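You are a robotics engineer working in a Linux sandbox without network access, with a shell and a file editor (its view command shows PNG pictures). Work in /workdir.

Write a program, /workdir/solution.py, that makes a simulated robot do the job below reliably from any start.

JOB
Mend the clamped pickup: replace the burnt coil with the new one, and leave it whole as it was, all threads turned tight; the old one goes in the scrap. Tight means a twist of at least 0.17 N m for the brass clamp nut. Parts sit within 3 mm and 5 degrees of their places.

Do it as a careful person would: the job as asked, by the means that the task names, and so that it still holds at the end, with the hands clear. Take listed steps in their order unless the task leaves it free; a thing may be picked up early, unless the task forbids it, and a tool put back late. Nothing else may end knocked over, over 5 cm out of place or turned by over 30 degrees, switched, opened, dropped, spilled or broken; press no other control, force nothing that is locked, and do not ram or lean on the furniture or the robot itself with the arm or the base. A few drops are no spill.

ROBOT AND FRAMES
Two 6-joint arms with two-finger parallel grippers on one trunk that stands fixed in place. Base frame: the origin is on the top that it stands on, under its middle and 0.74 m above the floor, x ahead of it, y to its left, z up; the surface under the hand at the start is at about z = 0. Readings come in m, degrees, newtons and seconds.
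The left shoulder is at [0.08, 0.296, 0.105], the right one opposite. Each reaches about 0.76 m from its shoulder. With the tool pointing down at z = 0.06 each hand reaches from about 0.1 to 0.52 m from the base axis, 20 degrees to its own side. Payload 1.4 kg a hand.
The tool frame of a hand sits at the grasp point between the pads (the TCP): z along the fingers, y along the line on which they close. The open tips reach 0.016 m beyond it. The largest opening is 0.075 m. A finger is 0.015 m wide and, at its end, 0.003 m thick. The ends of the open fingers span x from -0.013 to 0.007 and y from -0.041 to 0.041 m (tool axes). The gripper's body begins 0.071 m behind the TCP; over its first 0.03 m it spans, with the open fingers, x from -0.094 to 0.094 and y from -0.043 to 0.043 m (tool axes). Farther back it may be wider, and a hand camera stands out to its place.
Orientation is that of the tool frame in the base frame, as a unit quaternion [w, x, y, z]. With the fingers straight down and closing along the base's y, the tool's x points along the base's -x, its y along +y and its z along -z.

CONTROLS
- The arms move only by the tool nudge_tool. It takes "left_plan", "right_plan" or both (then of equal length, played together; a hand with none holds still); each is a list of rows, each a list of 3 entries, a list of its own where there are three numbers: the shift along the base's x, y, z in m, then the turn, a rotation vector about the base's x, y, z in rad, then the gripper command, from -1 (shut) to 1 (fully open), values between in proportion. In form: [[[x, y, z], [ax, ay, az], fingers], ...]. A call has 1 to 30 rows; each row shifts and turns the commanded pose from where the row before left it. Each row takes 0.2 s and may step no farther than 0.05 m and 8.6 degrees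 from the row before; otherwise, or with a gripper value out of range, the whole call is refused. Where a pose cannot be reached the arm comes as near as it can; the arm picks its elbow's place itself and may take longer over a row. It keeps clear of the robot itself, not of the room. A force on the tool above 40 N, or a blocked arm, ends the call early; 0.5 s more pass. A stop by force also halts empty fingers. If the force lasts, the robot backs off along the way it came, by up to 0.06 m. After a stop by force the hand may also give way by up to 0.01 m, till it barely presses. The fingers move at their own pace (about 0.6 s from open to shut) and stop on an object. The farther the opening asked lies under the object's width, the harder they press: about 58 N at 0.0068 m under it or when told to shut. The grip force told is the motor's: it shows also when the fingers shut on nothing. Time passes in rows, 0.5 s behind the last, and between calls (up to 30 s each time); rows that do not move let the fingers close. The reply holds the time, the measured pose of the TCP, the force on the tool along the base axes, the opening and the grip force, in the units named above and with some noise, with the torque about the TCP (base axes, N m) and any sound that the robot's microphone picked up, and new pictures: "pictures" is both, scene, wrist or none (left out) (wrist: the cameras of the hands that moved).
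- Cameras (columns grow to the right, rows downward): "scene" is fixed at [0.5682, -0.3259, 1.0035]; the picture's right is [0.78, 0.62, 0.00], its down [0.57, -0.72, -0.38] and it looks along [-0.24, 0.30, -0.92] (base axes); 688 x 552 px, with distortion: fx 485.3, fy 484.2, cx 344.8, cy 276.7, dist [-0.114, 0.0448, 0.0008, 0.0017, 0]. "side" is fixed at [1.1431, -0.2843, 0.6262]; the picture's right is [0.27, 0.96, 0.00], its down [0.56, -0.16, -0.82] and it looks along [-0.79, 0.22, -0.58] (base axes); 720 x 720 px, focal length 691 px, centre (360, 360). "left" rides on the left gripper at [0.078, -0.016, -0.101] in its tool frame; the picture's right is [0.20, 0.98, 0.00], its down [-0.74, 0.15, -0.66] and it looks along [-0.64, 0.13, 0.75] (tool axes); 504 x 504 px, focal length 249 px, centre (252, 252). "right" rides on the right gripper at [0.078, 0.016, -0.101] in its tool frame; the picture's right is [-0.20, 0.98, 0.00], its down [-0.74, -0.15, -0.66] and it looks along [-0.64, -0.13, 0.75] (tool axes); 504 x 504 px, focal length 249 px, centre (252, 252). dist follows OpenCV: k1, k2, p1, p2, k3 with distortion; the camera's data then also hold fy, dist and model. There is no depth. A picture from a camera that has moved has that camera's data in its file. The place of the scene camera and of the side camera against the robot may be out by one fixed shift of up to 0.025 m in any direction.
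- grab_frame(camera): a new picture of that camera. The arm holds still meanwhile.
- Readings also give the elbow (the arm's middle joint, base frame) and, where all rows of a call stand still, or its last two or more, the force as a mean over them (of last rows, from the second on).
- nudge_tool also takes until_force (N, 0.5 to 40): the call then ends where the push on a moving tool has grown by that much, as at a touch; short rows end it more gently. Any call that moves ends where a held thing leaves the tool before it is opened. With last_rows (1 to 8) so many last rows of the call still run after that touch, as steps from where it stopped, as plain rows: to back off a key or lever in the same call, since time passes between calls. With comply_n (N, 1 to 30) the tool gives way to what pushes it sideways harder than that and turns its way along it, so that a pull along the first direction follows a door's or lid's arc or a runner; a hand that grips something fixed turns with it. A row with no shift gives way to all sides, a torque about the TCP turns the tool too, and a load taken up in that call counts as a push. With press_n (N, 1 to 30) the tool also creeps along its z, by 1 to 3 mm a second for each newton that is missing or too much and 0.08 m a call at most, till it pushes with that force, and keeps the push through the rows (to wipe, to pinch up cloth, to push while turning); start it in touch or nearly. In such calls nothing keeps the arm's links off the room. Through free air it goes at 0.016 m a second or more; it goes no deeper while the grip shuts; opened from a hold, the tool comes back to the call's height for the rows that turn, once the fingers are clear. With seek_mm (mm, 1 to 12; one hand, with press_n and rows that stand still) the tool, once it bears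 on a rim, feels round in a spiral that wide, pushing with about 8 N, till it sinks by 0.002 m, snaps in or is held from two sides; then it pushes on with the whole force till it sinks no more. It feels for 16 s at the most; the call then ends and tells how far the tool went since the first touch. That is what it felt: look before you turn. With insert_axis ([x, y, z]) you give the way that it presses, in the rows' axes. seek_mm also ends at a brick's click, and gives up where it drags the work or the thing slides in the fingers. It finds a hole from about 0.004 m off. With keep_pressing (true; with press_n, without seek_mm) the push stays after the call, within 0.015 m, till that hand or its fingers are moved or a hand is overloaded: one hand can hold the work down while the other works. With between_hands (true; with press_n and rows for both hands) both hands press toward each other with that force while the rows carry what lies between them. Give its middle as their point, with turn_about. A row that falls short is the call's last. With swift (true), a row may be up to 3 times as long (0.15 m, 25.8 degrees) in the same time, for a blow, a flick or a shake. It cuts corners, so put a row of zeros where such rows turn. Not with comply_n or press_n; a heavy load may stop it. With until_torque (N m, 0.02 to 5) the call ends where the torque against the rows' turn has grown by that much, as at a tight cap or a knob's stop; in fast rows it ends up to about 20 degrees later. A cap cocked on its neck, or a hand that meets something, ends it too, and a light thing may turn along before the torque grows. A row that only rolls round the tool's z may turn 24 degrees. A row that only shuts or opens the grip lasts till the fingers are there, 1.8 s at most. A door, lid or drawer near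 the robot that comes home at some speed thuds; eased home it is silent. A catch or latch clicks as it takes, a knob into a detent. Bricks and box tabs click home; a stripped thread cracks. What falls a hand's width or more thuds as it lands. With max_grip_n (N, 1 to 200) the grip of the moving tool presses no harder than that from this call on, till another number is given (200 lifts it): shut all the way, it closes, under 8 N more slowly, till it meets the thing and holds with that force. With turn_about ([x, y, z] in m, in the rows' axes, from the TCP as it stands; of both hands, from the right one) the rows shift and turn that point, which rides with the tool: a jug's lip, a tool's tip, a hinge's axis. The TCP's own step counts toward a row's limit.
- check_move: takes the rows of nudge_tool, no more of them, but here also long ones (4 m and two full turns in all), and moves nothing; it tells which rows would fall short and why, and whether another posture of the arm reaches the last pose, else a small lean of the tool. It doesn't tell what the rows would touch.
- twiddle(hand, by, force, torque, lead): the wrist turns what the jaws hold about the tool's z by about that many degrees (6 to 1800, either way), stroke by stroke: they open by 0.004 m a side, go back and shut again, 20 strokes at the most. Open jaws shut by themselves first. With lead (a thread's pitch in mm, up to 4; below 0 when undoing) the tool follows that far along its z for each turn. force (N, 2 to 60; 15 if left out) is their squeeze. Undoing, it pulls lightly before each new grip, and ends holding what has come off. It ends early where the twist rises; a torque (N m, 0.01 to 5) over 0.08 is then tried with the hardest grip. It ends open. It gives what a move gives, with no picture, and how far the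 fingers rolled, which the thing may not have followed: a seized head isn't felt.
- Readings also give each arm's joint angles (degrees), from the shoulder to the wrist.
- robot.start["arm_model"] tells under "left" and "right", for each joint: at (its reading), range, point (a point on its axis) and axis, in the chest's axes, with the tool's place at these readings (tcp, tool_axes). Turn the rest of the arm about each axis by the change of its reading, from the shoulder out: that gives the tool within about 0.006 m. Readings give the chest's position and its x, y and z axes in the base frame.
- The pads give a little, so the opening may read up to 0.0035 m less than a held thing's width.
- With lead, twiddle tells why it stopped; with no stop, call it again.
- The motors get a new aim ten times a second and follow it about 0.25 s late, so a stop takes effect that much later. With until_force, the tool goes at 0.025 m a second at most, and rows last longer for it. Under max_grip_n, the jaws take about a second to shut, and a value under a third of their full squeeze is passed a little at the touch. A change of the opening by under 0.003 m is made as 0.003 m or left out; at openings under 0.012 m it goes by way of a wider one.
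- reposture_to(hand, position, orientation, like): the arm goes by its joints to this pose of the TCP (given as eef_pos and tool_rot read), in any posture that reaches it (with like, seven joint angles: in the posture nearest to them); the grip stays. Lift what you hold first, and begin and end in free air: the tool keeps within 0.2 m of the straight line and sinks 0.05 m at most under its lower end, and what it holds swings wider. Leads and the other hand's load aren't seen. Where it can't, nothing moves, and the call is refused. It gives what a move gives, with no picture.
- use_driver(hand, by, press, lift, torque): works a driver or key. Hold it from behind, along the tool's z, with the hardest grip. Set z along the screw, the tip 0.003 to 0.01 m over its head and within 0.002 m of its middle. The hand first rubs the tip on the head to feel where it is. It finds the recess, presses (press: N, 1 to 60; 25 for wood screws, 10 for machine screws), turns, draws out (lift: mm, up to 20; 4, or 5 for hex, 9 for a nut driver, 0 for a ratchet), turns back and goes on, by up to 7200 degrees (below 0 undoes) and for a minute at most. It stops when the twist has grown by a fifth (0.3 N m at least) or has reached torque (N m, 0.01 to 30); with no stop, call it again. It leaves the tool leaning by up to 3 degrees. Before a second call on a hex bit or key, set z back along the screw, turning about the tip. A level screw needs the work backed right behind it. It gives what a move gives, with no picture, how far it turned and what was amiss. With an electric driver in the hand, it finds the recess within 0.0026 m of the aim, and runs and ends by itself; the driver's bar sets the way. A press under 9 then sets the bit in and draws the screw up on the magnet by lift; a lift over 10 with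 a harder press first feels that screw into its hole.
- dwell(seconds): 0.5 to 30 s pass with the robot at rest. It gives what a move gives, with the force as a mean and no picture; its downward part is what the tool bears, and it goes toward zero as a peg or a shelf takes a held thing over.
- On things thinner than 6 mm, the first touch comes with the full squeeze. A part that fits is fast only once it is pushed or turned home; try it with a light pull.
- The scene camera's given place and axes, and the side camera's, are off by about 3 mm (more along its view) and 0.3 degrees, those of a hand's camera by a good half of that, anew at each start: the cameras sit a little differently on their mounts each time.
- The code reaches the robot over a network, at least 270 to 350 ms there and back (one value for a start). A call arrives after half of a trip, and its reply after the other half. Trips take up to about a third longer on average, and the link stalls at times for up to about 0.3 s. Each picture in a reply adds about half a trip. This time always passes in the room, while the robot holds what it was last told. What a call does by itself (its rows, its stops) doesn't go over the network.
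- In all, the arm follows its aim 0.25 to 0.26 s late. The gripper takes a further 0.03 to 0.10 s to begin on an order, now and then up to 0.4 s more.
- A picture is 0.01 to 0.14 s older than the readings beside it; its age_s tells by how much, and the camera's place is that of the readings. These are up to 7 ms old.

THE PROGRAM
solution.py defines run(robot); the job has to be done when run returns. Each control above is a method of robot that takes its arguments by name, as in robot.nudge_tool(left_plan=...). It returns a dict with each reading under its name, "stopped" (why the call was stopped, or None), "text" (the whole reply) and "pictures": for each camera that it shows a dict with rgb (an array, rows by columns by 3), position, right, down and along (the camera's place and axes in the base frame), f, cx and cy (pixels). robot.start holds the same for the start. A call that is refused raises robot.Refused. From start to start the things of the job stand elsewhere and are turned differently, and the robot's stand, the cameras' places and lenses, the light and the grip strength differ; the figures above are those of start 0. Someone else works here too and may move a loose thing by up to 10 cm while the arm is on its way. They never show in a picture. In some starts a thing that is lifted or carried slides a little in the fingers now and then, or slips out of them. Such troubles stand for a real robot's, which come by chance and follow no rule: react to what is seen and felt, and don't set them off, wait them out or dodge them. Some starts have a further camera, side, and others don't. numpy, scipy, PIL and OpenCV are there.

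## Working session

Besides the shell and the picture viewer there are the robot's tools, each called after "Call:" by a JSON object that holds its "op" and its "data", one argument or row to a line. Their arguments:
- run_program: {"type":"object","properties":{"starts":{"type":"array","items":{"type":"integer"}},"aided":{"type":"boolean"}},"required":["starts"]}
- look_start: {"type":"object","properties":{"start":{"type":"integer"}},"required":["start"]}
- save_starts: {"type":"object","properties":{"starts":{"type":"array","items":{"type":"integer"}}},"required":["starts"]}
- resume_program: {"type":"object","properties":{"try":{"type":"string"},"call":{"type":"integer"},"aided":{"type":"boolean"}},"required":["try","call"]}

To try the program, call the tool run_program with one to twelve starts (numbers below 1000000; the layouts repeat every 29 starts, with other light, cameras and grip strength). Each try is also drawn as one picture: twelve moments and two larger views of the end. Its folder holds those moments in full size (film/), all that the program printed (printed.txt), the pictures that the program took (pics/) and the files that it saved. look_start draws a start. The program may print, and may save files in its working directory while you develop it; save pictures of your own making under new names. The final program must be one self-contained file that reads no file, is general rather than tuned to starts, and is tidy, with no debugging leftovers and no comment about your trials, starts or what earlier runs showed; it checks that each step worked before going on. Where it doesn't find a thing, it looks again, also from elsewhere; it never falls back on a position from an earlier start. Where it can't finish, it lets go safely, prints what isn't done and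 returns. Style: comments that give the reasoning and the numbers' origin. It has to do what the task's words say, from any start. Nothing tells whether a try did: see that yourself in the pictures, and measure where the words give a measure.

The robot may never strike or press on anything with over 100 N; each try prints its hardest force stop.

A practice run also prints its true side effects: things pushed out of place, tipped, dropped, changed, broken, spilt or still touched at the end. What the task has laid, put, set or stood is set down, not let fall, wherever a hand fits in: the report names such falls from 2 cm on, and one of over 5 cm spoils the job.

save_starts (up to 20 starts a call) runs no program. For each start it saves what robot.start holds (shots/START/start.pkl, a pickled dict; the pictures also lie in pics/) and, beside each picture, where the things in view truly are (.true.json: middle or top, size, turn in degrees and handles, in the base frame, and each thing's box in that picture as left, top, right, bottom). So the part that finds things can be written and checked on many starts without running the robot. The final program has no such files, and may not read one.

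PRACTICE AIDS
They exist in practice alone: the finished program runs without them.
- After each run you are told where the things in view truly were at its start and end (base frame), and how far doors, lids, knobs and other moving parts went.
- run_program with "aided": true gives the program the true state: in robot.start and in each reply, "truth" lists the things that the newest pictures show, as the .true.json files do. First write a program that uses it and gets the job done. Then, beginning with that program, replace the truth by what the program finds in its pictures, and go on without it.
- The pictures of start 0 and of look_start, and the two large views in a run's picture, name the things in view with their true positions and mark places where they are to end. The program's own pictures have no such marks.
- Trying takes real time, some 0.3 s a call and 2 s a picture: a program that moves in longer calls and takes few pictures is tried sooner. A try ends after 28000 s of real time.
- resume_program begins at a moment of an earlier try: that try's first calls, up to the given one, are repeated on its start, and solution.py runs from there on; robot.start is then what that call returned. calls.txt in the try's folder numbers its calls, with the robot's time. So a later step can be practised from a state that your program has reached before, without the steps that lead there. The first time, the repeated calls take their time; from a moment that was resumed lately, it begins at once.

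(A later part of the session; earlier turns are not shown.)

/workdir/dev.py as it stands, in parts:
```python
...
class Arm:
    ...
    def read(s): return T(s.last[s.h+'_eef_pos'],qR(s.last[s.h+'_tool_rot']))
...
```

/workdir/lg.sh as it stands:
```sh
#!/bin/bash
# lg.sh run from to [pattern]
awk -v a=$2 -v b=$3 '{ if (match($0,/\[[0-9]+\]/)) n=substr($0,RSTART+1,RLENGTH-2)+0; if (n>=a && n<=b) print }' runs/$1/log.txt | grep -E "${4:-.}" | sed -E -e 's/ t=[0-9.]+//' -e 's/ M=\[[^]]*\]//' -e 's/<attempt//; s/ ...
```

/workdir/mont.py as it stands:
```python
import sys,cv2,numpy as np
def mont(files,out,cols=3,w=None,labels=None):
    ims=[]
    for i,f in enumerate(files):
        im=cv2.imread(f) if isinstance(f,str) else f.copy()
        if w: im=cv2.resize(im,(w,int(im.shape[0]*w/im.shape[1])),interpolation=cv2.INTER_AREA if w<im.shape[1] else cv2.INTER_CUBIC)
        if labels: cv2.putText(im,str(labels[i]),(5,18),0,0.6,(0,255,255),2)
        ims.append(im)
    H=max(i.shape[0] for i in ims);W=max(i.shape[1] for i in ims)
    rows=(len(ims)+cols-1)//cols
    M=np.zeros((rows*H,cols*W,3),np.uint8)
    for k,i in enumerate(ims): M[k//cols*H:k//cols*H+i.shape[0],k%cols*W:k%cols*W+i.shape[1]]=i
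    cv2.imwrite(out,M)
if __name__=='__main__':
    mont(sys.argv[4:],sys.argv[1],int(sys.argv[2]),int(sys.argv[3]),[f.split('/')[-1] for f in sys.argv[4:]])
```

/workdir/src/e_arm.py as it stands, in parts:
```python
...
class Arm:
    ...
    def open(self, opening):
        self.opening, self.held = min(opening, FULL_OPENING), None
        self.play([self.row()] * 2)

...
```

Call:
{"op": "run_program", "data": {
  "starts": [161,136,139,125,140]
}}

```text
start 161: the program ran to its end; ended at 1876 s after 1075 calls; force stops 0; side effects: none; picture: runs/033_start161/film.png
truly, at the start (base frame, m): potting jig middle [0.219, 0.247, 0.033], turned -38.0 degrees; magnet plate middle [0.219, 0.247, 0.028], turned -38.0 degrees; new coil middle [0.229, 0.036, 0.016], turned 35.0 degrees; cream pickup cover middle [0.219, 0.247, 0.034], turned -38.0 degrees; blue clamp bar middle [0.219, 0.247, 0.048], turned -38.0 degrees; brass clamp nut middle [0.17, 0.285, 0.059], turned -38.0 degrees; brass clamp nut middle [0.268, 0.208, 0.059], turned -38.0 degrees; scrap top [0.273, -0.234, 0.004], turned -83.0 degrees; pickup leaflet middle [0.563, 0.205, 0.133], turned -84.0 degrees; scrap tray middle [0.273, -0.234, 0.013], turned -83.0 degrees; coil board middle [0.243, 0.0, 0.005], turned -90.0 degrees; blue cloth middle [0.316, 0.693, 0.019], its own corners [[0.266, 0.68, 0.001], [0.328, 0.605, 0.001], [0.335, 0.626, 0.063], [0.356, 0.831, 0.001]], 24% lying open
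truly, at the end (base frame, m): potting jig middle [0.22, 0.248, 0.033], turned -39.0 degrees; magnet plate middle [0.22, 0.249, 0.028], turned -39.0 degrees; new coil middle [0.219, 0.249, 0.031], turned -39.0 degrees; cream pickup cover middle [0.22, 0.248, 0.034], turned -39.0 degrees; blue clamp bar middle [0.22, 0.249, 0.047], turned -39.0 degrees; brass clamp nut middle [0.172, 0.287, 0.058], turned 59.0 degrees; brass clamp nut middle [0.268, 0.209, 0.058], turned 23.0 degrees; burnt coil middle [0.274, -0.231, 0.011], turned 95.0 degrees; scrap top [0.273, -0.234, 0.004], turned -83.0 degrees; pickup leaflet middle [0.563, 0.205, 0.133], turned -84.0 degrees; scrap tray middle [0.273, -0.234, 0.013], turned -83.0 degrees; coil board middle [0.243, 0.0, 0.005], turned -90.0 degrees; blue cloth middle [0.316, 0.693, 0.019], its own corners [[0.266, 0.68, 0.001], [0.328, 0.605, 0.001], [0.335, 0.626, 0.063], [0.356, 0.831, 0.001]], 24% lying open
done

start 136: the program ran to its end; ended at 2182 s after 1245 calls; force stops 0; side effects: none; picture: runs/033_start136/film.png
truly, at the start (base frame, m): potting jig middle [0.175, 0.21, 0.033], turned -84.0 degrees; magnet plate middle [0.175, 0.21, 0.028], turned -84.0 degrees; new coil middle [0.277, 0.145, 0.007], turned 4.0 degrees; cream pickup cover middle [0.175, 0.21, 0.034], turned -84.0 degrees; blue clamp bar middle [0.175, 0.21, 0.048], turned -84.0 degrees; brass clamp nut middle [0.169, 0.272, 0.059], turned -84.0 degrees; brass clamp nut middle [0.181, 0.149, 0.059], turned -84.0 degrees; scrap top [0.376, -0.296, 0.004], turned -90.0 degrees; scrap tray middle [0.376, -0.296, 0.013], turned -90.0 degrees; pickup leaflet middle [0.626, 0.151, 0.133], turned -97.0 degrees;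 coil board middle [0.302, -0.042, 0.005], turned -93.0 degrees; blue cloth middle [0.366, 0.643, 0.019], its own corners [[0.316, 0.63, 0.001], [0.378, 0.555, 0.001], [0.385, 0.576, 0.063], [0.406, 0.781, 0.001]], 24% lying open
truly, at the end (base frame, m): potting jig middle [0.181, 0.213, 0.033], turned -90.0 degrees; magnet plate middle [0.18, 0.214, 0.028], turned -90.0 degrees; cream pickup cover middle [0.179, 0.214, 0.034], turned -90.0 degrees; blue clamp bar middle [0.182, 0.213, 0.047], turned -90.0 degrees; brass clamp nut middle [0.181, 0.275, 0.059], turned 104.0 degrees; brass clamp nut middle [0.181, 0.151, 0.058], turned -49.0 degrees; burnt coil middle [0.378, -0.296, 0.011], turned 105.0 degrees; scrap top [0.376, -0.296, 0.004], turned -90.0 degrees; scrap tray middle [0.376, -0.296, 0.013], turned -90.0 degrees; pickup leaflet middle [0.626, 0.151, 0.133], turned -97.0 degrees; coil board middle [0.304, -0.042, 0.005], turned -93.0 degrees; blue cloth middle [0.366, 0.643, 0.019], its own corners [[0.316, 0.63, 0.001], [0.378, 0.555, 0.001], [0.385, 0.576, 0.063], [0.406, 0.781, 0.001]], 24% lying open
done

start 139: the program ran to its end; ended at 2029 s after 1201 calls; force stops 0; side effects: none; picture: runs/033_start139/film.png
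truly, at the start (base frame, m): potting jig middle [0.175, 0.207, 0.033], turned -84.0 degrees; magnet plate middle [0.175, 0.207, 0.028], turned -84.0 degrees; new coil middle [0.122, 0.008, 0.016], turned 136.0 degrees; cream pickup cover middle [0.175, 0.207, 0.034], turned -84.0 degrees; blue clamp bar middle [0.175, 0.207, 0.048], turned -84.0 degrees; brass clamp nut middle [0.168, 0.269, 0.059], turned -84.0 degrees; brass clamp nut middle [0.182, 0.145, 0.059], turned -84.0 degrees; scrap top [0.275, -0.295, 0.004], turned -89.0 degrees; scrap tray middle [0.275, -0.295, 0.013], turned -89.0 degrees; pickup leaflet middle [0.526, 0.096, 0.133], turned -80.0 degrees; coil board middle [0.193, -0.032, 0.005], turned -87.0 degrees; blue cloth middle [0.266, 0.643, 0.019], its own corners [[0.216, 0.63, 0.001], [0.278, 0.555, 0.001], [0.285, 0.576, 0.063], [0.306, 0.781, 0.001]], 24% lying open
truly, at the end (base frame, m): potting jig middle [0.186, 0.211, 0.033], turned -93.0 degrees; magnet plate middle [0.185, 0.212, 0.028], turned -93.0 degrees; new coil middle [0.185, 0.212, 0.031], turned 87.0 degrees; cream pickup cover middle [0.184, 0.213, 0.034], turned -93.0 degrees; blue clamp bar middle [0.187, 0.211, 0.048], turned -93.0 degrees; brass clamp nut middle [0.188, 0.273, 0.059], turned 129.0 degrees; brass clamp nut middle [0.183, 0.15, 0.058], turned -55.0 degrees; burnt coil middle [0.269, -0.295, 0.011], turned 105.0 degrees; scrap top [0.271, -0.296, 0.004], turned -89.0 degrees; scrap tray middle [0.271, -0.296, 0.013], turned -89.0 degrees; pickup leaflet middle [0.526, 0.096, 0.133], turned -80.0 degrees; coil board middle [0.193, -0.032, 0.005], turned -87.0 degrees; blue cloth middle [0.266, 0.643, 0.019], its own corners [[0.216, 0.63,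 0.001], [0.278, 0.555, 0.001], [0.285, 0.576, 0.063], [0.306, 0.781, 0.001]], 24% lying open
done

start 125: the program ran to its end; ended at 1822 s after 984 calls; force stops 0; side effects: none; picture: runs/033_start125/film.png
truly, at the start (base frame, m): potting jig middle [0.192, 0.206, 0.033], turned -78.0 degrees; magnet plate middle [0.192, 0.206, 0.028], turned -78.0 degrees; new coil middle [0.167, -0.127, 0.016], turned 126.0 degrees; cream pickup cover middle [0.192, 0.206, 0.034], turned -78.0 degrees; blue clamp bar middle [0.192, 0.206, 0.048], turned -78.0 degrees; brass clamp nut middle [0.179, 0.267, 0.059], turned -78.0 degrees; brass clamp nut middle [0.205, 0.146, 0.059], turned -78.0 degrees; scrap top [0.39, -0.318, 0.004], turned -70.0 degrees; scrap tray middle [0.39, -0.318, 0.013], turned -70.0 degrees; pickup leaflet middle [0.57, 0.03, 0.133], turned -79.0 degrees; coil board middle [0.239, -0.05, 0.005], turned -86.0 degrees; blue cloth middle [0.316, 0.593, 0.019], its own corners [[0.266, 0.58, 0.001], [0.328, 0.505, 0.001], [0.335, 0.526, 0.063], [0.356, 0.731, 0.001]], 24% lying open
truly, at the end (base frame, m): potting jig middle [0.204, 0.212, 0.033], turned -88.0 degrees; magnet plate middle [0.204, 0.213, 0.028], turned -88.0 degrees; new coil middle [0.205, 0.213, 0.031], turned 92.0 degrees; cream pickup cover middle [0.206, 0.214, 0.034], turned -88.0 degrees; blue clamp bar middle [0.204, 0.213, 0.049], turned -89.0 degrees; brass clamp nut middle [0.202, 0.274, 0.061], turned 14.0 degrees; brass clamp nut middle [0.205, 0.15, 0.058], turned -69.0 degrees; burnt coil middle [0.399, -0.316, 0.011], turned -64.0 degrees; scrap top [0.395, -0.314, 0.004], turned -70.0 degrees; scrap tray middle [0.395, -0.314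, 0.013], turned -70.0 degrees; pickup leaflet middle [0.57, 0.03, 0.133], turned -79.0 degrees; coil board middle [0.239, -0.05, 0.005], turned -86.0 degrees; blue cloth middle [0.316, 0.593, 0.019], its own corners [[0.266, 0.58, 0.001], [0.328, 0.505, 0.001], [0.335, 0.526, 0.063], [0.356, 0.731, 0.001]], 24% lying open
done

start 140: the program ran to its end; ended at 2031 s after 1055 calls; force stops 0; side effects: none; picture: runs/033_start140/film.png
truly, at the start (base frame, m): potting jig middle [0.176, 0.144, 0.033], turned -7.0 degrees; magnet plate middle [0.176, 0.144, 0.028], turned -7.0 degrees; new coil middle [0.233, -0.167, 0.016], turned -96.0 degrees; cream pickup cover middle [0.176, 0.144, 0.034], turned -7.0 degrees; blue clamp bar middle [0.176, 0.144, 0.048], turned -7.0 degrees; brass clamp nut middle [0.114, 0.151, 0.059], turned -7.0 degrees; brass clamp nut middle [0.237, 0.136, 0.059], turned -7.0 degrees; scrap top [0.37, -0.342, 0.004], turned -106.0 degrees; scrap tray middle [0.37, -0.342, 0.013], turned -106.0 degrees; blue cloth middle [0.366, 0.543, 0.019], its own corners [[0.316, 0.53, 0.001], [0.378, 0.455, 0.001], [0.385, 0.476, 0.063], [0.406, 0.681, 0.001]], 24% lying open; coil board middle [0.297, -0.076, 0.005], turned -84.0 degrees; pickup leaflet middle [0.623, 0.065, 0.133], turned -81.0 degrees; grey t-shirt middle [0.115, 0.556, 0.041], its own corners (two of the hem, then the upper outer ends) [[-0.021, 0.6, 0.002], [0.115, 0.574, 0.001], [0.029, 0.479, 0.003], [0.045, 0.635, 0.001]], the middle of its top edge [0.254, 0.547, 0.009], 13% lying open
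truly, at the end (base frame, m): potting jig middle [0.176, 0.145, 0.033], turned -7.0 degrees; magnet plate middle [0.176, 0.145, 0.028], turned -7.0 degrees; new coil middle [0.176, 0.146, 0.031], turned -7.0 degrees; cream pickup cover middle [0.175, 0.147, 0.034], turned -7.0 degrees; blue clamp bar middle [0.175, 0.144, 0.047], turned -7.0 degrees; brass clamp nut middle [0.114, 0.152, 0.058], turned -81.0 degrees; brass clamp nut middle [0.237, 0.137, 0.058], turned -5.0 degrees; burnt coil middle [0.364, -0.337, 0.011], turned 64.0 degrees; scrap top [0.363, -0.339, 0.004], turned -107.0 degrees; scrap tray middle [0.363, -0.339, 0.013], turned -107.0 degrees; blue cloth middle [0.366, 0.543, 0.019], its own corners [[0.316, 0.53, 0.001], [0.378, 0.455, 0.001], [0.385, 0.476, 0.063], [0.406, 0.681, 0.001]], 24% lying open; coil board middle [0.297, -0.076, 0.005], turned -84.0 degrees; pickup leaflet middle [0.623, 0.065, 0.133], turned -81.0 degrees; grey t-shirt middle [0.115, 0.556, 0.041], its own corners (two of the hem, then the upper outer ends) [[-0.021, 0.6, 0.002], [0.115, 0.574, 0.001], [0.029, 0.479, 0.003], [0.045, 0.635, 0.001]], the middle of its top edge [0.254, 0.547, 0.009], 13% lying open
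Trying again: the new coil slipped out of the fingers.
done
```

```bash
cd /workdir && for s in 161 136 139 125 140; do echo $s $(grep -h " roll " runs/033_start$s/log.txt | tr -s ' ' | uniq | tr '\n' ';'); done; grep "=== state" runs/033_start125/log.txt | tr '\n' ' '; echo; n=$(grep "=== state" runs/033_start125/log.txt | grep " 10 fit" | awk '{print $3}'); awk -v a=$n '{ if (match($0,/\[[0-9]+\]/)) n=substr($0,RSTART+1,RLENGTH-2)+0; if (n>=a) print }' runs/033_start125/log.txt | grep -E "see jig|rise|sweep<draw|twist" | sed -E 's/ t=[0-9.]+//; s/<tighten//; s/stopped in row ([0-9]+).*/STOP/; s/ el=[0-9.]+//;s/  +/ /g' | cut -c1-130 | awk '/see jig/{j=$0;next} /rise/{print j, $0;next} {last=$0; if (/STOP/) print; if (/twist/) tw=tw" "$0} ' | head -70
```

```text
161 roll {0: 23}; roll {0: 2, 10: 3, 15: 5, 20: 11};
136 roll {0: 23}; roll {0: 2, 10: 5, 15: 11}; roll {0: 10}; roll {0: 20};
139 roll {0: 23}; roll {0: 1, 10: 3, 15: 5, 20: 11}; roll {0: 23}; roll {0: 9}; roll {0: 20};
125 roll {0: 23}; roll {0: 4, 10: 13}; roll {0: 23}; roll {0: 11};
140 roll {0: 23}; roll {0: 14};
=== state 68 0 finding the jig === state 164 1 taking off the clamp nut === state 318 2 taking off the clamp nut === state 335 3 taking off the clamp bar === state 352 4 taking off the cover === state 370 5 taking off the burnt coil === state 418 6 fitting the new coil === state 444 7 fitting the cover === state 478 8 fitting the clamp bar === state 570 9 fitting the clamp nut === state 708 10 fitting the clamp nut === state 938 11 tightening the nuts === state 982 12 scrapping the burnt coil 
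 [708] see jig 0.55 at [204. 215.9 -0.9] yaw 92.7 tilt 0.2  rise 1.2751839640938178 0.10569538935241526
 [710] see jig 0.81 at [204.7 213. -0.3] yaw 92.9 tilt 0.2  rise 1.5478171924713928
 [718] see jig 0.63 at [204.1 216. -1.4] yaw 92.7 tilt 0.3  rise 1.2857338114823855
 [726] see jig 0.80 at [204.4 212.5 -0.4] yaw 92.6 tilt 0.2  rise 1.123720195633955
 [734] see jig 0.59 at [204.3 216.5 -0.9] yaw 92.8 tilt 0.2  rise 0.9914719810064365
 [742] see jig 0.85 at [204.5 212.3 -0.5] yaw 92.8 tilt 0.2  rise 0.7803235685700655
 [750] see jig 0.56 at [204.5 215.8 -0.2] yaw 92.8 tilt 0.1  rise 1.0090522105177246
 [758] see jig 0.85 at [204.9 212.4 -0.1] yaw 92.2 tilt 0.1  rise 0.7915177404566944
[762] sweep<draw_up l p=[202.8 149.1 74. ] F=[-0.7, 1.2, -0.8] M=[-0.12, 0.07, -0.01] w=0.022 j7=29.2 STOP
 [785] see jig 0.56 at [204.6 216. -0.3] yaw 92.7 tilt 0.1  rise 0.7810609898039333
[790] sweep<draw_up l p=[201.2 273.1 73.9] F=[1.8, 0.3, 1.1] M=[-0.08, 0.05, -0.17] w=0.0224 j7=52.4 STOP
 [847] see jig 0.84 at [205. 212.3 -0.4] yaw 92.1 tilt 0.1  rise 0.4402558906476811
[853] sweep<draw_up l p=[204.2 147. 73.9] F=[2.6, -0.5, 1.7] M=[0.12, 0.23, -0.28] w=0.0238 j7=96.0 STOP
 [868] see jig 0.58 at [204.6 216.1 -0.5] yaw 92.5 tilt 0.1  rise 0.5268220129278425
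[872] sweep<draw_up l p=[202.4 273.4 73.9] F=[1.0, -0.3, -0.2] M=[-0.08, 0.12, 0.0] w=0.0234 j7=90.9 STOP
```

```bash
cd /workdir && awk -v a=755 -v b=938 '{ if (match($0,/\[[0-9]+\]/)) n=substr($0,RSTART+1,RLENGTH-2)+0; if (n>=a && n<=b) print }' runs/033_start125/log.txt | grep -E "<draw_up|rise" | grep -v "straddle\|grip_nut" | sed -E 's/^\[([0-9]+)\] (.....).* F=(\[.*\]) M=\[(.*), (.*), (.*)\] w=([0-9.]+) j7=([-0-9.]+).*/\1 \2 Mz=\6 w=\7 j=\8/' | awk '/rise/{printf "\n%s\n",$0;next}{split($3,a,"=");split($5,b,"=");printf "%s:%s@%s ",substr($2,1,1),a[2],b[2]}'; echo; W=120 ./lg.sh 033_start125 0 708 "see jig" | awk '{print $1,$6,$7,$8,$9,$10,$11}' | awk 'NR%9==0' | tr '\n' ';'
```

```text
o:0.04@6.5 
      rise 0.7915177404566944
s:-0.01@29.2 s:0.18@28.2 s:0.19@25.9 s:0.19@22.9 s:0.18@20.6 s:0.22@18.3 s:0.24@16.1 s:0.26@13.4 s:0.24@10.7 s:0.23@8.3 s:0.29@5.7 s:0.31@3.4 t:0.2@3.3 t:0.19@3.2 t:0.17@3.1 s:0.29@1.1 s:0.31@-1.3 t:0.22@-1.5 t:0.23@-1.6 t:0.17@-1.7 o:0.01@-3.0 
      rise 0.7810609898039333
s:-0.17@52.4 s:0.13@52.2 s:0.5@51.2 t:0.34@50.9 t:0.29@50.6 t:0.24@50.5 s:0.34@48.6 t:0.32@48.4 t:0.29@48.2 t:0.28@48.0 s:0.35@45.9 t:0.31@45.7 t:0.26@45.5 t:0.28@45.3 s:0.41@43.9 t:0.34@43.7 t:0.29@43.5 t:0.26@43.3 s:0.42@41.1 t:0.38@40.9 t:0.31@40.7 t:0.27@40.6 s:0.41@38.8 t:0.33@38.5 t:0.34@38.3 t:0.29@38.1 s:0.32@36.5 t:0.28@36.3 t:0.27@36.2 t:0.24@36.1 s:0.44@34.2 t:0.34@34.0 t:0.33@33.8 t:0.28@33.6 s:0.34@31.9 t:0.32@31.7 t:0.33@31.5 t:0.29@31.4 s:0.38@29.5 t:0.33@29.2 t:0.32@29.1 t:0.27@28.9 s:0.47@26.8 t:0.35@26.6 t:0.29@26.5 t:0.28@26.4 s:0.37@24.7 t:0.39@24.4 t:0.31@24.2 t:0.3@24.1 s:0.46@22.3 t:0.38@22.0 t:0.33@21.8 t:0.32@21.7 o:0.04@19.4 
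      rise 0.4402558906476811
s:-0.28@96.0 s:0.08@95.8 s:0.25@93.4 s:0.18@89.9 s:0.11@86.1 s:0.01@82.7 s:-0.04@80.0 s:0.24@78.0 s:0.54@77.0 t:0.47@76.9 t:0.46@76.9 t:0.45@76.8 o:0.02@74.6 
      rise 0.5268220129278425
s:0.0@90.9 s:0.2@90.4 s:0.37@88.2 t:0.3@87.9 t:0.29@87.6 t:0.28@87.5 s:0.45@84.8 t:0.34@84.5 t:0.3@84.3 t:0.31@84.1 s:0.47@82.5 t:0.34@82.2 t:0.31@82.0 t:0.3@81.8 s:0.42@79.6 t:0.35@79.4 t:0.32@79.2 t:0.3@79.1 s:0.44@77.1 t:0.38@76.9 t:0.35@76.6 t:0.28@76.5 s:0.4@74.4 t:0.38@74.2 t:0.31@74.0 t:0.27@73.9 s:0.45@71.4 t:0.35@71.2 t:0.32@70.9 t:0.29@70.8 s:0.44@68.9 t:0.36@68.6 t:0.33@68.5 t:0.25@68.3 s:0.38@65.9 t:0.33@65.6 t:0.33@65.5 t:0.29@65.3 s:0.39@63.1 t:0.3@62.9 t:0.28@62.7 t:0.26@62.6 s:0.31@60.2 t:0.26@60.0 t:0.23@59.9 t:0.2@59.8 s:0.26@57.8 s:0.2@55.0 s:0.09@51.3 s:0.02@48.6 s:-0.06@45.5 s:-0.02@43.6 s:0.25@42.4 s:0.42@40.9 t:0.36@40.6 t:0.32@40.4 t:0.33@40.2 s:0.45@38.4 t:0.37@38.1 t:0.36@37.9 t:0.28@37.7 s:0.45@36.0 t:0.42@35.8 t:0.32@35.6 t:0.34@35.4 o:0.04@33.4 
[71] [191.8 207.4 -0.1] yaw 102.2 tilt;[123] [191.6 208.1 0.2] yaw 102.4 tilt;[181] [193.9 209.8 -0.1] yaw 99.9 tilt;[238] [200.6 213.1 -0.3] yaw 94.0 tilt;[294] [202.5 214.5 -0.2] yaw 92.0 tilt;[344] [202.9 213.2 -0.6] yaw 92.3 tilt;[436] [203.1 213.1 -0.9] yaw 92.4 tilt;[478] [203. 213.3 -0.5] yaw 92.3 tilt;[524] [204.3 212.4 -0.4] yaw 92.8 tilt;[613] [201.3 213.7 -1. ] yaw 92.0;[650] [204.1 215.9 -0.8] yaw 92.7 tilt;[708] [204. 215.9 -0.9] yaw 92.7 tilt;
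```

```bash
cd /workdir && W=140 ./lg.sh 033_start125 0 70 "see|roll" ; W=140 ./lg.sh 033_start125 164 200 "see|fitted|roll|travel" | head -14; W=140 ./lg.sh 033_start125 570 708 "see jig|rise|roll|error|STOP" | cut -c1-75 | head -60; python3 mont.py v/m.png 3 620 runs/033_start125/dbg/{0708_see_jig,0718_see_jig,0718_fitted_clampnut,0726_see_jig,0650_see_jig,0613_see_jig}.jpg
```

```text
 [4] see jig 0.93 at [190.6 203.8 -0.1] yaw 101.9 tilt 1.6
 [7] see jig 0.94 at [194.3 209.7 0.6] yaw 101.9 tilt 0.5
 roll {0: 23}
 [10] see jig 0.94 at [192.7 207.6 1. ] yaw 102.0 tilt 0.6
 [12] see jig 0.92 at [194.7 206.9 -1.1] yaw 102.2 tilt 0.1
 [14] see jig 0.89 at [195.1 207.9 -0.9] yaw 102.2 tilt 0.9
 roll {0: 4, 10: 13}
 [64] see jig 0.95 at [191.3 211. 0.4] yaw 101.8 tilt 0.8
 [66] see jig 0.94 at [189.4 210.2 -0.7] yaw 102.7 tilt 1.1
 [68] see jig 0.94 at [190.9 208.9 -2.2] yaw 102.6 tilt 1.2
 [164] see clamp nut 1.06 at [286.1 195.4 -0.4] yaw -96.4 tilt 0.1
[165] travel<straddle<unscrew l p=[178.2 264.5 99.1] F=[1.0, -0.1, -0.4] w=0.0465 j7=-38.1 el=129.0
 [166] see jig 0.96 at [191.7 208.6 0.1] yaw 102.3 tilt 0.1
 [166] fitted clamp nut 0.96 at [178.5 269.2 54.2] yaw 102.5 tilt 0.1 rel [61.9 -0.1 54.3 0. -0. -0. ]
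 [169] see jig 0.93 at [191.5 208.9 -0.1] yaw 102.3 tilt 0.2
 [169] fitted clamp nut 0.88 at [178.4 269.6 53.9] yaw 102.3 tilt 0.1 rel [62. -0. 53.6 0. 0. -0. ]
 [175] see jig 0.81 at [192.8 209.7 0. ] yaw 101.4 tilt 0.1
 [175] fitted clamp nut 0.89 at [180.8 270.7 54.2] yaw 101.5 tilt 0.1 rel [62.1 -0.1 54.2 0. 0. -0. ]
 [181] see jig 0.78 at [193.9 209.8 -0.1] yaw 99.9 tilt 0.1
 [181] fitted clamp nut 0.82 at [183. 270.8 54.7] yaw 99.9 tilt 0.0 rel [61.9 0.4 54.7 -0.1 -0. 0. ]
 [187] see jig 0.83 at [194.5 210.3 -0.1] yaw 99.3 tilt 0.2
 [187] fitted clamp nut 0.83 at [184.4 271.5 54.8] yaw 99.4 tilt 0.0 rel [62. 0. 54.5 0. 0. -0. ]
 [193] see jig 0.79 at [194.9 210.9 -0.1] yaw 98.8 tilt 0.2
 [193] fitted clamp nut 0.81 at [185.5 272.3 55.4] yaw 98.9 tilt 0.1 rel [62. 0. 55.2 0. 0. -0. ]
 [570] see jig 0.81 at [204.2 212.3 -0.5] yaw 92.7 tilt 0.2
 rise 1.4768810703719715 0.0
 roll {0: 11}
 [608] see jig 0.73 at [201.6 213.8 -0.7] yaw 92.2 tilt 0.3
 error [ 3.1 -0.2 21.2 0.1 -0.4 0.5]
 [613] see jig 0.81 at [201.3 213.7 -1. ] yaw 92.0 tilt 0.3
 error [-0.4 -0.7 11.5 0.1 -0.3 0.1]
 [618] see jig 0.82 at [201.2 214.1 -1.1] yaw 92.0 tilt 0.5
 error [ 1. -0.4 11.7 0.1 -0. 0. ]
 [623] see jig 0.82 at [201.4 214.7 -1.1] yaw 92.2 tilt 0.4
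 error [ 0.1 -0.2 11.6 -0. -0.1 -0.2]
 [625] see jig 0.76 at [201.7 214.2 -0.5] yaw 92.1 tilt 0.2
 error [ 1.3 0.7 -1.7 -0.2 -0.2 -0.1]
 [628] see jig 0.75 at [201.5 214.8 -0.8] yaw 92.1 tilt 0.3
 [630] see jig 0.59 at [204.4 216.5 -1.3] yaw 92.8 tilt 0.3
 [632] see jig 0.54 at [204.4 216.2 -0.7] yaw 92.7 tilt 0.0
 rise 4.431477989065673 3.439028722685749
 [638] see jig 0.56 at [204.1 215.9 -0.9] yaw 92.8 tilt 0.0
 rise 3.8703019393161036 3.1612509449079713
 [644] see jig 0.53 at [204. 215.7 -0.5] yaw 92.5 tilt 0.0
 rise 3.6374451494691 2.8834731671301936
 [650] see jig 0.53 at [204.1 215.9 -0.8] yaw 92.7 tilt 0.1
 rise 3.295399686234393 2.6056953893524155
 [656] see jig 0.56 at [203.8 215.4 -0.8] yaw 92.4 tilt 0.1
 rise 3.0259381557704716 2.327917611574638
 [662] see jig 0.57 at [204.2 216.3 -1. ] yaw 92.8 tilt 0.2
 rise 2.7520522973192434 2.05013983379686
 [669] see jig 0.56 at [203.6 215.8 -1.1] yaw 92.6 tilt 0.2
 rise 2.4793973322917093 1.7723620560190823
 [676] see jig 0.55 at [204.3 215.6 -0.7] yaw 92.5 tilt 0.1
 rise 2.4578074612400664 1.4945842782413044
 [683] see jig 0.55 at [204.1 215.8 -0.8] yaw 92.7 tilt 0.0
 rise 2.1112453506363718 1.2168065004635265
 [689] see jig 0.54 at [204.2 216. -0.8] yaw 92.8 tilt 0.1
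 rise 2.074566068205969 0.9390287226857487
 [695] see jig 0.54 at [203.7 215.4 -0.9] yaw 92.5 tilt 0.2
 rise 1.5737998513494986 0.6612509449079709
 [702] see jig 0.54 at [204. 215.2 -0.6] yaw 92.6 tilt 0.2
 rise 1.2668417602113777 0.383473167130193
 [708] see jig 0.55 at [204. 215.9 -0.9] yaw 92.7 tilt 0.2
 rise 1.2751839640938178 0.10569538935241526
```

View /workdir/v/m.png

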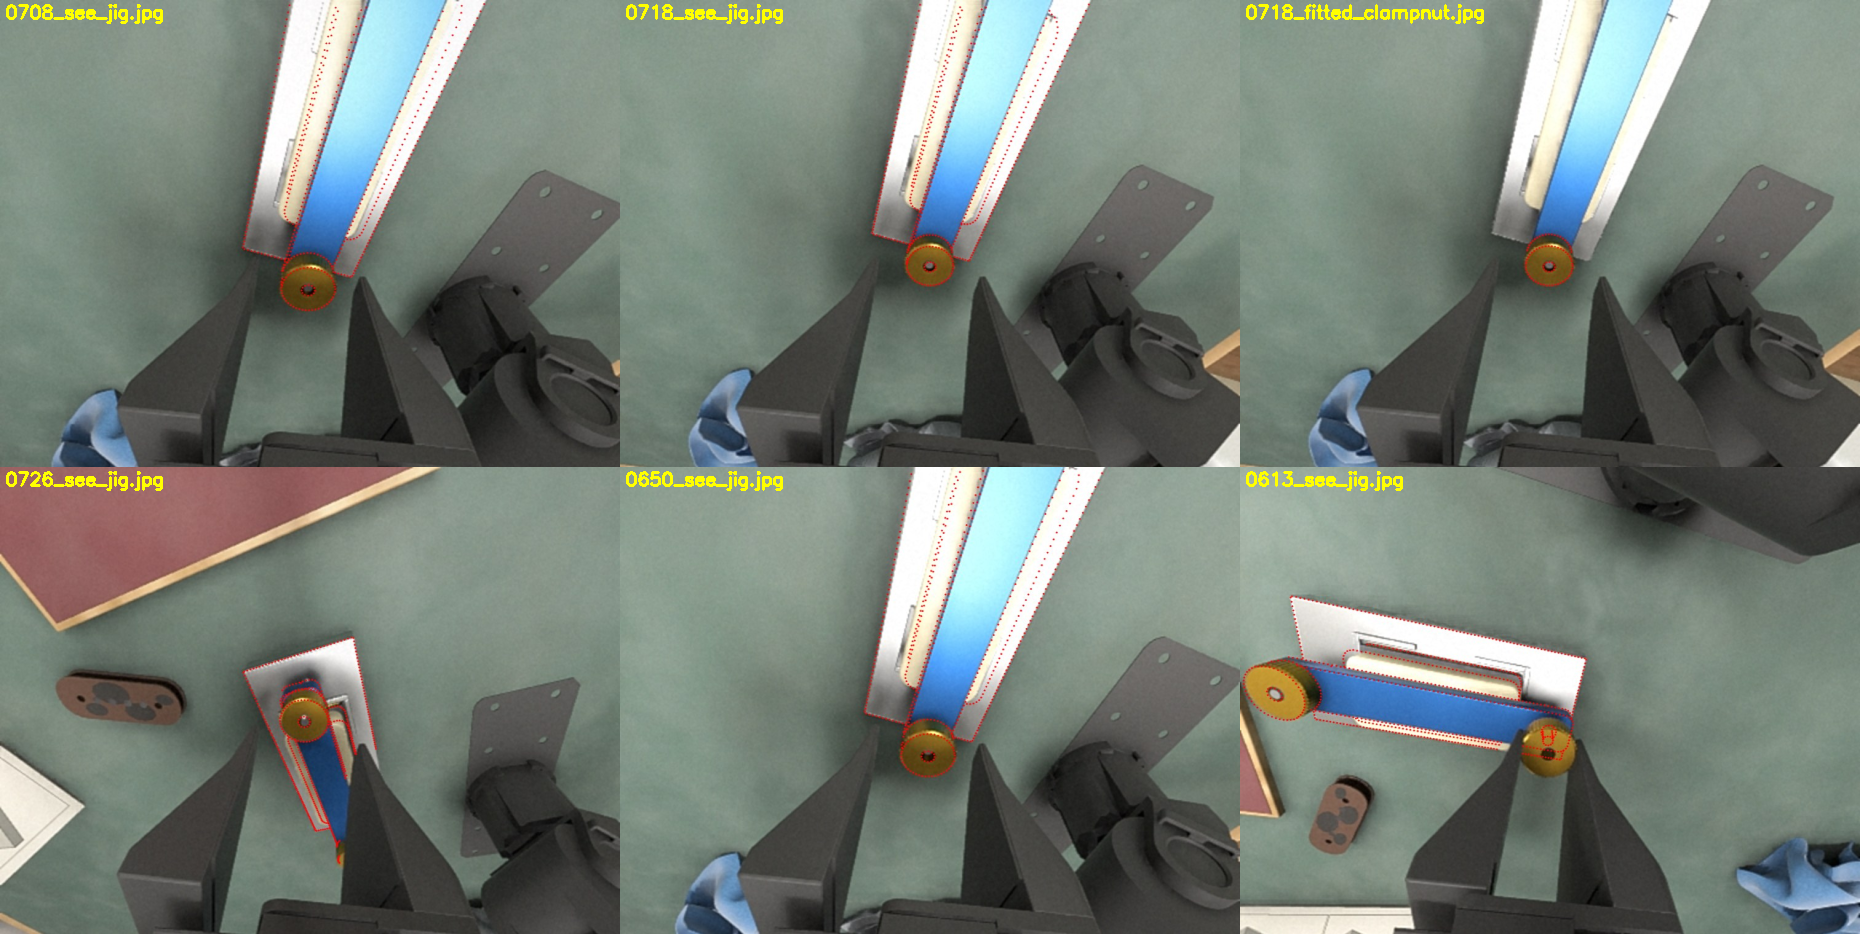

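```bash
cd /workdir && cat > t16.py <<'EOF'
import glob,re,os,numpy as np
for run in sorted(glob.glob('runs/0[23][1239]_start*')):
    if not os.path.exists(run+'/log.txt'): continue
    L=open(run+'/log.txt').read().split('\n')
    if not any('tightening the nuts' in l for l in L): continue
    nuts=[];j=None;cur=None;rise=None
    def which(p):
        for n in nuts:
            if np.hypot(*(n['p']-p))<30: return n
        nuts.append(dict(p=p,r0=None,r1=None,down=0,up=0,stop=0,un=0));return nuts[-1]
    first=None
    for l in L:
        m=re.match(r' +rise (\S+)',l)
        if m: rise=float(m[1])
        m=re.match(r'\[\d+\] (\S+) t=\S+ . p=\[(.*?)\].* j7=(\S+)',l)
        if not m: continue
        who,p,a=m[1],np.array(m[2].split(),float)[:2],float(m[3])
        if who.startswith('shut<grip_nut'):
            cur=which(p);cur['p']=p;j=a;kind=who.split('<')[2]
            if kind=='run_down' and cur['r0'] is None: cur['r0']=rise
            if kind=='draw_up' and cur['r1'] is None: cur['r1']=rise
        elif who.startswith('open'): j=None
        elif who.startswith('sweep') and j is not None:
            k={'run_down':'down','draw_up':'up','unscrew':'un'}[kind]
            if not (k=='up' and cur['stop']): cur[k]+=abs(a-j)/360
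            if k=='up' and 'stopped' in l: cur['stop']=1
            j=a
    print(run[5:].ljust(13),' | '.join('un %.1f r0 %.1f down %.1f r1 %.1f up %.1f total %.2f'%(n['un'],n['r0'] or 0,n['down'],n['r1'] or 0,n['up'],n['down']+n['up']) for n in nuts))
EOF
python3 t16.py
```

```text
022_start59   un 6.9 r0 4.6 down 3.4 r1 0.8 up 2.4 total 5.82 | un 6.6 r0 5.7 down 4.3 r1 0.8 up 1.5 total 5.80
022_start60   un 6.7 r0 6.0 down 4.4 r1 1.3 up 1.4 total 5.85 | un 6.7 r0 5.2 down 4.5 r1 0.7 up 1.3 total 5.81
022_start62   un 6.5 r0 6.0 down 4.3 r1 1.5 up 1.4 total 5.74 | un 6.7 r0 5.9 down 4.5 r1 1.0 up 1.4 total 5.82
022_start64   un 6.4 r0 6.0 down 4.8 r1 1.7 up 0.8 total 5.66 | un 6.3 r0 6.0 down 4.2 r1 1.4 up 1.2 total 5.45
022_start69   un 6.3 r0 6.0 down 4.5 r1 0.0 up 1.0 total 5.57 | un 6.8 r0 5.5 down 4.3 r1 1.4 up 1.6 total 5.81
022_start73   un 6.5 r0 5.1 down 3.8 r1 0.6 up 1.9 total 5.71 | un 6.8 r0 5.7 down 4.2 r1 1.0 up 1.7 total 5.93
022_start87   un 6.3 r0 5.3 down 3.7 r1 1.1 up 1.7 total 5.42 | un 6.3 r0 6.0 down 4.4 r1 1.0 up 1.3 total 5.77
029_start100  un 6.7 r0 5.2 down 4.2 r1 0.7 up 1.8 total 5.95 | un 6.7 r0 5.3 down 4.1 r1 0.0 up 1.6 total 5.78
029_start101  un 6.7 r0 6.0 down 5.0 r1 1.7 up 0.9 total 5.86 | un 6.7 r0 5.6 down 4.4 r1 1.0 up 1.2 total 5.68
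029_start105  un 6.5 r0 6.0 down 4.8 r1 1.0 up 0.8 total 5.65 | un 6.6 r0 6.0 down 4.4 r1 1.5 up 1.3 total 5.65
029_start90   un 6.4 r0 5.7 down 4.6 r1 0.5 up 1.0 total 5.65 | un 6.6 r0 4.9 down 3.7 r1 0.8 up 2.0 total 5.69
029_start91   un 6.5 r0 5.8 down 4.3 r1 1.2 up 1.4 total 5.71 | un 6.7 r0 5.1 down 3.9 r1 1.3 up 1.9 total 5.79
029_start96   un 6.6 r0 6.0 down 4.8 r1 1.9 up 1.0 total 5.81 | un 5.8 r0 4.6 down 3.3 r1 0.0 up 1.8 total 5.15
029_start99   un 6.7 r0 6.0 down 4.8 r1 1.1 up 1.0 total 5.83 | un 6.8 r0 5.9 down 4.5 r1 1.0 up 1.4 total 5.84
031_start106  un 6.7 r0 6.0 down 4.5 r1 2.0 up 1.4 total 5.89 | un 6.2 r0 5.0 down 3.6 r1 1.3 up 1.7 total 5.38
031_start109  un 6.7 r0 6.0 down 4.4 r1 2.5 up 1.4 total 5.85 | un 6.5 r0 4.2 down 3.1 r1 0.8 up 2.4 total 5.51
031_start110  un 6.5 r0 5.8 down 4.3 r1 1.0 up 1.6 total 5.83 | un 5.7 r0 4.0 down 2.8 r1 0.8 up 2.1 total 4.90
031_start111  un 6.7 r0 5.9 down 4.4 r1 1.2 up 1.4 total 5.78 | un 6.3 r0 5.4 down 4.5 r1 0.4 up 1.0 total 5.52
031_start112  un 6.2 r0 5.6 down 4.0 r1 1.0 up 1.4 total 5.39 | un 6.6 r0 5.9 down 4.6 r1 0.0 up 1.1 total 5.69
031_start113  un 6.6 r0 6.0 down 4.7 r1 2.2 up 1.1 total 5.79 | un 6.5 r0 5.3 down 3.8 r1 0.0 up 1.7 total 5.48
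031_start114  un 6.5 r0 5.9 down 4.3 r1 1.2 up 1.4 total 5.68 | un 6.5 r0 4.9 down 3.5 r1 0.8 up 2.1 total 5.63
031_start126  un 6.6 r0 6.0 down 4.4 r1 1.3 up 1.4 total 5.76 | un 6.5 r0 5.6 down 4.0 r1 0.9 up 1.6 total 5.60
033_start125  un 6.6 r0 6.0 down 4.9 r1 1.5 up 1.0 total 5.89 | un 4.8 r0 4.4 down 2.8 r1 1.3 up 0.8 total 3.61
033_start136  un 6.5 r0 6.0 down 4.3 r1 1.0 up 1.4 total 5.73 | un 4.1 r0 4.4 down 3.1 r1 0.0 up 2.0 total 5.08
033_start139  un 6.5 r0 6.0 down 4.3 r1 1.9 up 1.4 total 5.67 | un 3.5 r0 4.8 down 3.1 r1 1.4 up 2.0 total 5.09
033_start140  un 6.6 r0 5.6 down 4.3 r1 1.1 up 1.3 total 5.65 | un 6.3 r0 6.0 down 4.6 r1 1.6 up 0.8 total 5.37
033_start161  un 6.6 r0 5.5 down 4.1 r1 0.7 up 1.7 total 5.77 | un 3.5 r0 6.0 down 2.4 r1 0.8 up 0.9 total 3.30
```

```bash
cd /workdir && sed -E 's/ t=[0-9.]+//; s/<take_off//; s/  +/ /g' runs/033_start125/log.txt | awk '{ if (match($0,/\[[0-9]+\]/)) n=substr($0,RSTART+1,RLENGTH-2)+0; if (n>=167 && n<=187) print }' | grep -v "see jig" | cut -c1-140;  sed -E 's/ t=[0-9.]+//; s/<take_off//; s/  +/ /g' runs/033_start161/log.txt | grep -v "see jig\|check" | awk '/state.* 1 taking/{f=1} f{print; if(++k>22) exit}' | tail -13| cut -c1-140
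```

```text
[167] settle<straddle<unscrew l p=[176.8 267.8 76.5] F=[-0.1, -0.6, 0.4] M=[0.01, 0.02, 0.0] w=0.0465 j7=-38.0 el=134.0
[168] settle<straddle<unscrew l p=[177.7 266.7 74.5] F=[-0.3, 0.4, 0.9] M=[0.02, 0.05, 0.01] w=0.0465 j7=-38.0 el=134.1
 [169] fitted clamp nut 0.88 at [178.4 269.6 53.9] yaw 102.3 tilt 0.1 rel [62. -0. 53.6 0. 0. -0. ]
[170] settle<grip_nut<unscrew l p=[178.1 266.6 73.7] F=[0.8, -0.3, -0.3] M=[-0.02, 0.04, 0.0] w=0.0465 j7=-37.9 el=134.3
[171] shut<grip_nut<unscrew l p=[178.1 267.1 73.8] F=[-2.1, 0.5, -0.6] M=[-0.13, -0.24, 0.0] w=0.0238 j7=-38.1 el=134.3
[172] sweep<unscrew l p=[181.1 268.3 74.5] F=[1.4, -2.7, 0.4] M=[0.11, 0.27, -0.08] w=0.0238 j7=38.1 el=134.0
[173] open<unscrew l p=[181.8 268.1 75.2] F=[-1.6, 0.2, -1.9] M=[-0.04, -0.05, -0.04] w=0.0465 j7=38.2 el=133.8
[174] sweep<unscrew l p=[176.5 265.3 73.8] F=[1.5, -0.7, 1.2] M=[0.03, 0.01, 0.02] w=0.0465 j7=-37.1 el=134.2
 [175] fitted clamp nut 0.89 at [180.8 270.7 54.2] yaw 101.5 tilt 0.1 rel [62.1 -0.1 54.2 0. 0. -0. ]
[176] settle<grip_nut<unscrew l p=[180.1 268.3 74.2] F=[-0.6, -0.4, -0.6] M=[-0.01, 0.01, -0.02] w=0.0465 j7=-39.1 el=134.2
[177] shut<grip_nut<unscrew l p=[180.1 268.8 74. ] F=[-1.9, 0.4, 0.1] M=[-0.06, -0.11, 0.03] w=0.0224 j7=-39.1 el=134.2
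[178] sweep<unscrew l p=[182.9 269.4 74.8] F=[1.1, -4.9, -0.4] M=[0.03, 0.1, -0.03] w=0.0224 j7=36.4 el=133.7
[179] open<unscrew l p=[182.9 268.9 74.7] F=[-0.3, -0.5, -0.3] M=[-0.03, 0.0, 0.02] w=0.0465 j7=36.5 el=133.8
[180] sweep<unscrew l p=[179.4 267.9 75.2] F=[1.0, 0.0, -0.3] M=[-0.04, 0.0, 0.0] w=0.0465 j7=-38.7 el=134.3
 [181] fitted clamp nut 0.82 at [183. 270.8 54.7] yaw 99.9 tilt 0.0 rel [61.9 0.4 54.7 -0.1 -0. 0. ]
[182] settle<grip_nut<unscrew l p=[182.5 268.3 75.1] F=[-0.8, 0.6, -1.5] M=[-0.01, 0.01, 0.02] w=0.0465 j7=-39.3 el=133.7
[183] shut<grip_nut<unscrew l p=[182.8 269.1 75.3] F=[0.0, -0.7, 0.2] M=[0.04, -0.08, -0.02] w=0.0238 j7=-39.8 el=133.7
[184] sweep<unscrew l p=[184.7 269.9 76.2] F=[0.7, -3.3, -4.4] M=[0.18, 0.1, -0.07] w=0.0234 j7=36.6 el=133.1
[185] open<unscrew l p=[184.6 269.7 76.1] F=[0.2, -0.3, 0.4] M=[0.01, 0.02, 0.01] w=0.0465 j7=36.6 el=133.2
[186] sweep<unscrew l p=[183. 268.4 75.7] F=[2.1, -0.4, 0.3] M=[-0.01, -0.02, 0.01] w=0.0465 j7=-39.8 el=133.6
 [187] fitted clamp nut 0.83 at [184.4 271.5 54.8] yaw 99.4 tilt 0.0 rel [62. 0. 54.5 0. 0. -0. ]
 [220] fitted clamp nut 0.97 at [164.8 284.6 53.8] yaw 142.2 tilt 0.0 rel [62. 0.2 53.6 -0. -0. -0. ]
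[221] settle<grip_nut<unscrew l p=[169.2 277.1 71.4] F=[-0.8, 0.6, -1.5] M=[0.01, 0.01, 0.0] w=0.0463 j7=-28.4 el=132.3
[222] shut<grip_nut<unscrew l p=[169.8 277.5 71.6] F=[-0.1, -0.2, -0.8] M=[-0.07, -0.1, 0.01] w=0.023 j7=-28.8 el=132.3
[223] sweep<unscrew l p=[170.7 286.9 74.3] F=[1.7, -1.3, -1.0] M=[0.25, 0.06, 0.0] w=0.0223 j7=19.5 el=132.2
[224] open<unscrew l p=[170.8 286.7 74.3] F=[1.2, -0.6, 0.1] M=[0.02, 0.04, 0.05] w=0.0463 j7=19.5 el=132.2
[225] sweep<unscrew l p=[169.3 277.3 71.3] F=[1.0, -0.2, -0.1] M=[0.01, 0.03, 0.02] w=0.0463 j7=-28.7 el=132.3
 [226] fitted clamp nut 0.97 at [164.6 284.6 54.3] yaw 142.2 tilt 0.0 rel [62.1 0.1 54.1 -0. -0. 0. ]
[227] settle<grip_nut<unscrew l p=[170.4 276.4 72.4] F=[-0.2, 0.2, -2.2] M=[-0.02, 0.0, 0.01] w=0.0463 j7=-28.7 el=132.0
[228] shut<grip_nut<unscrew l p=[170.4 277.1 72.8] F=[1.4, -1.2, 0.5] M=[0.01, 0.08, 0.06] w=0.0235 j7=-28.7 el=132.1
[229] sweep<unscrew l p=[171.7 287.1 75.5] F=[1.0, 2.2, 0.3] M=[-0.07, 0.07, -0.02] w=0.0223 j7=19.7 el=132.0
[230] open<unscrew l p=[171.6 286.6 75.4] F=[-0.5, 0.2, 0.5] M=[0.04, 0.02, -0.03] w=0.0463 j7=19.8 el=132.1
[231] sweep<unscrew l p=[167.7 275.2 73. ] F=[1.9, -1.0, 0.2] M=[-0.03, -0.03, 0.01] w=0.0463 j7=-27.1 el=131.9
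 [232] fitted clamp nut 0.98 at [165.2 284.5 53.6] yaw 142.1 tilt 0.1 rel [61.7 -0.1 53.5 0. -0.1 0. ]
```

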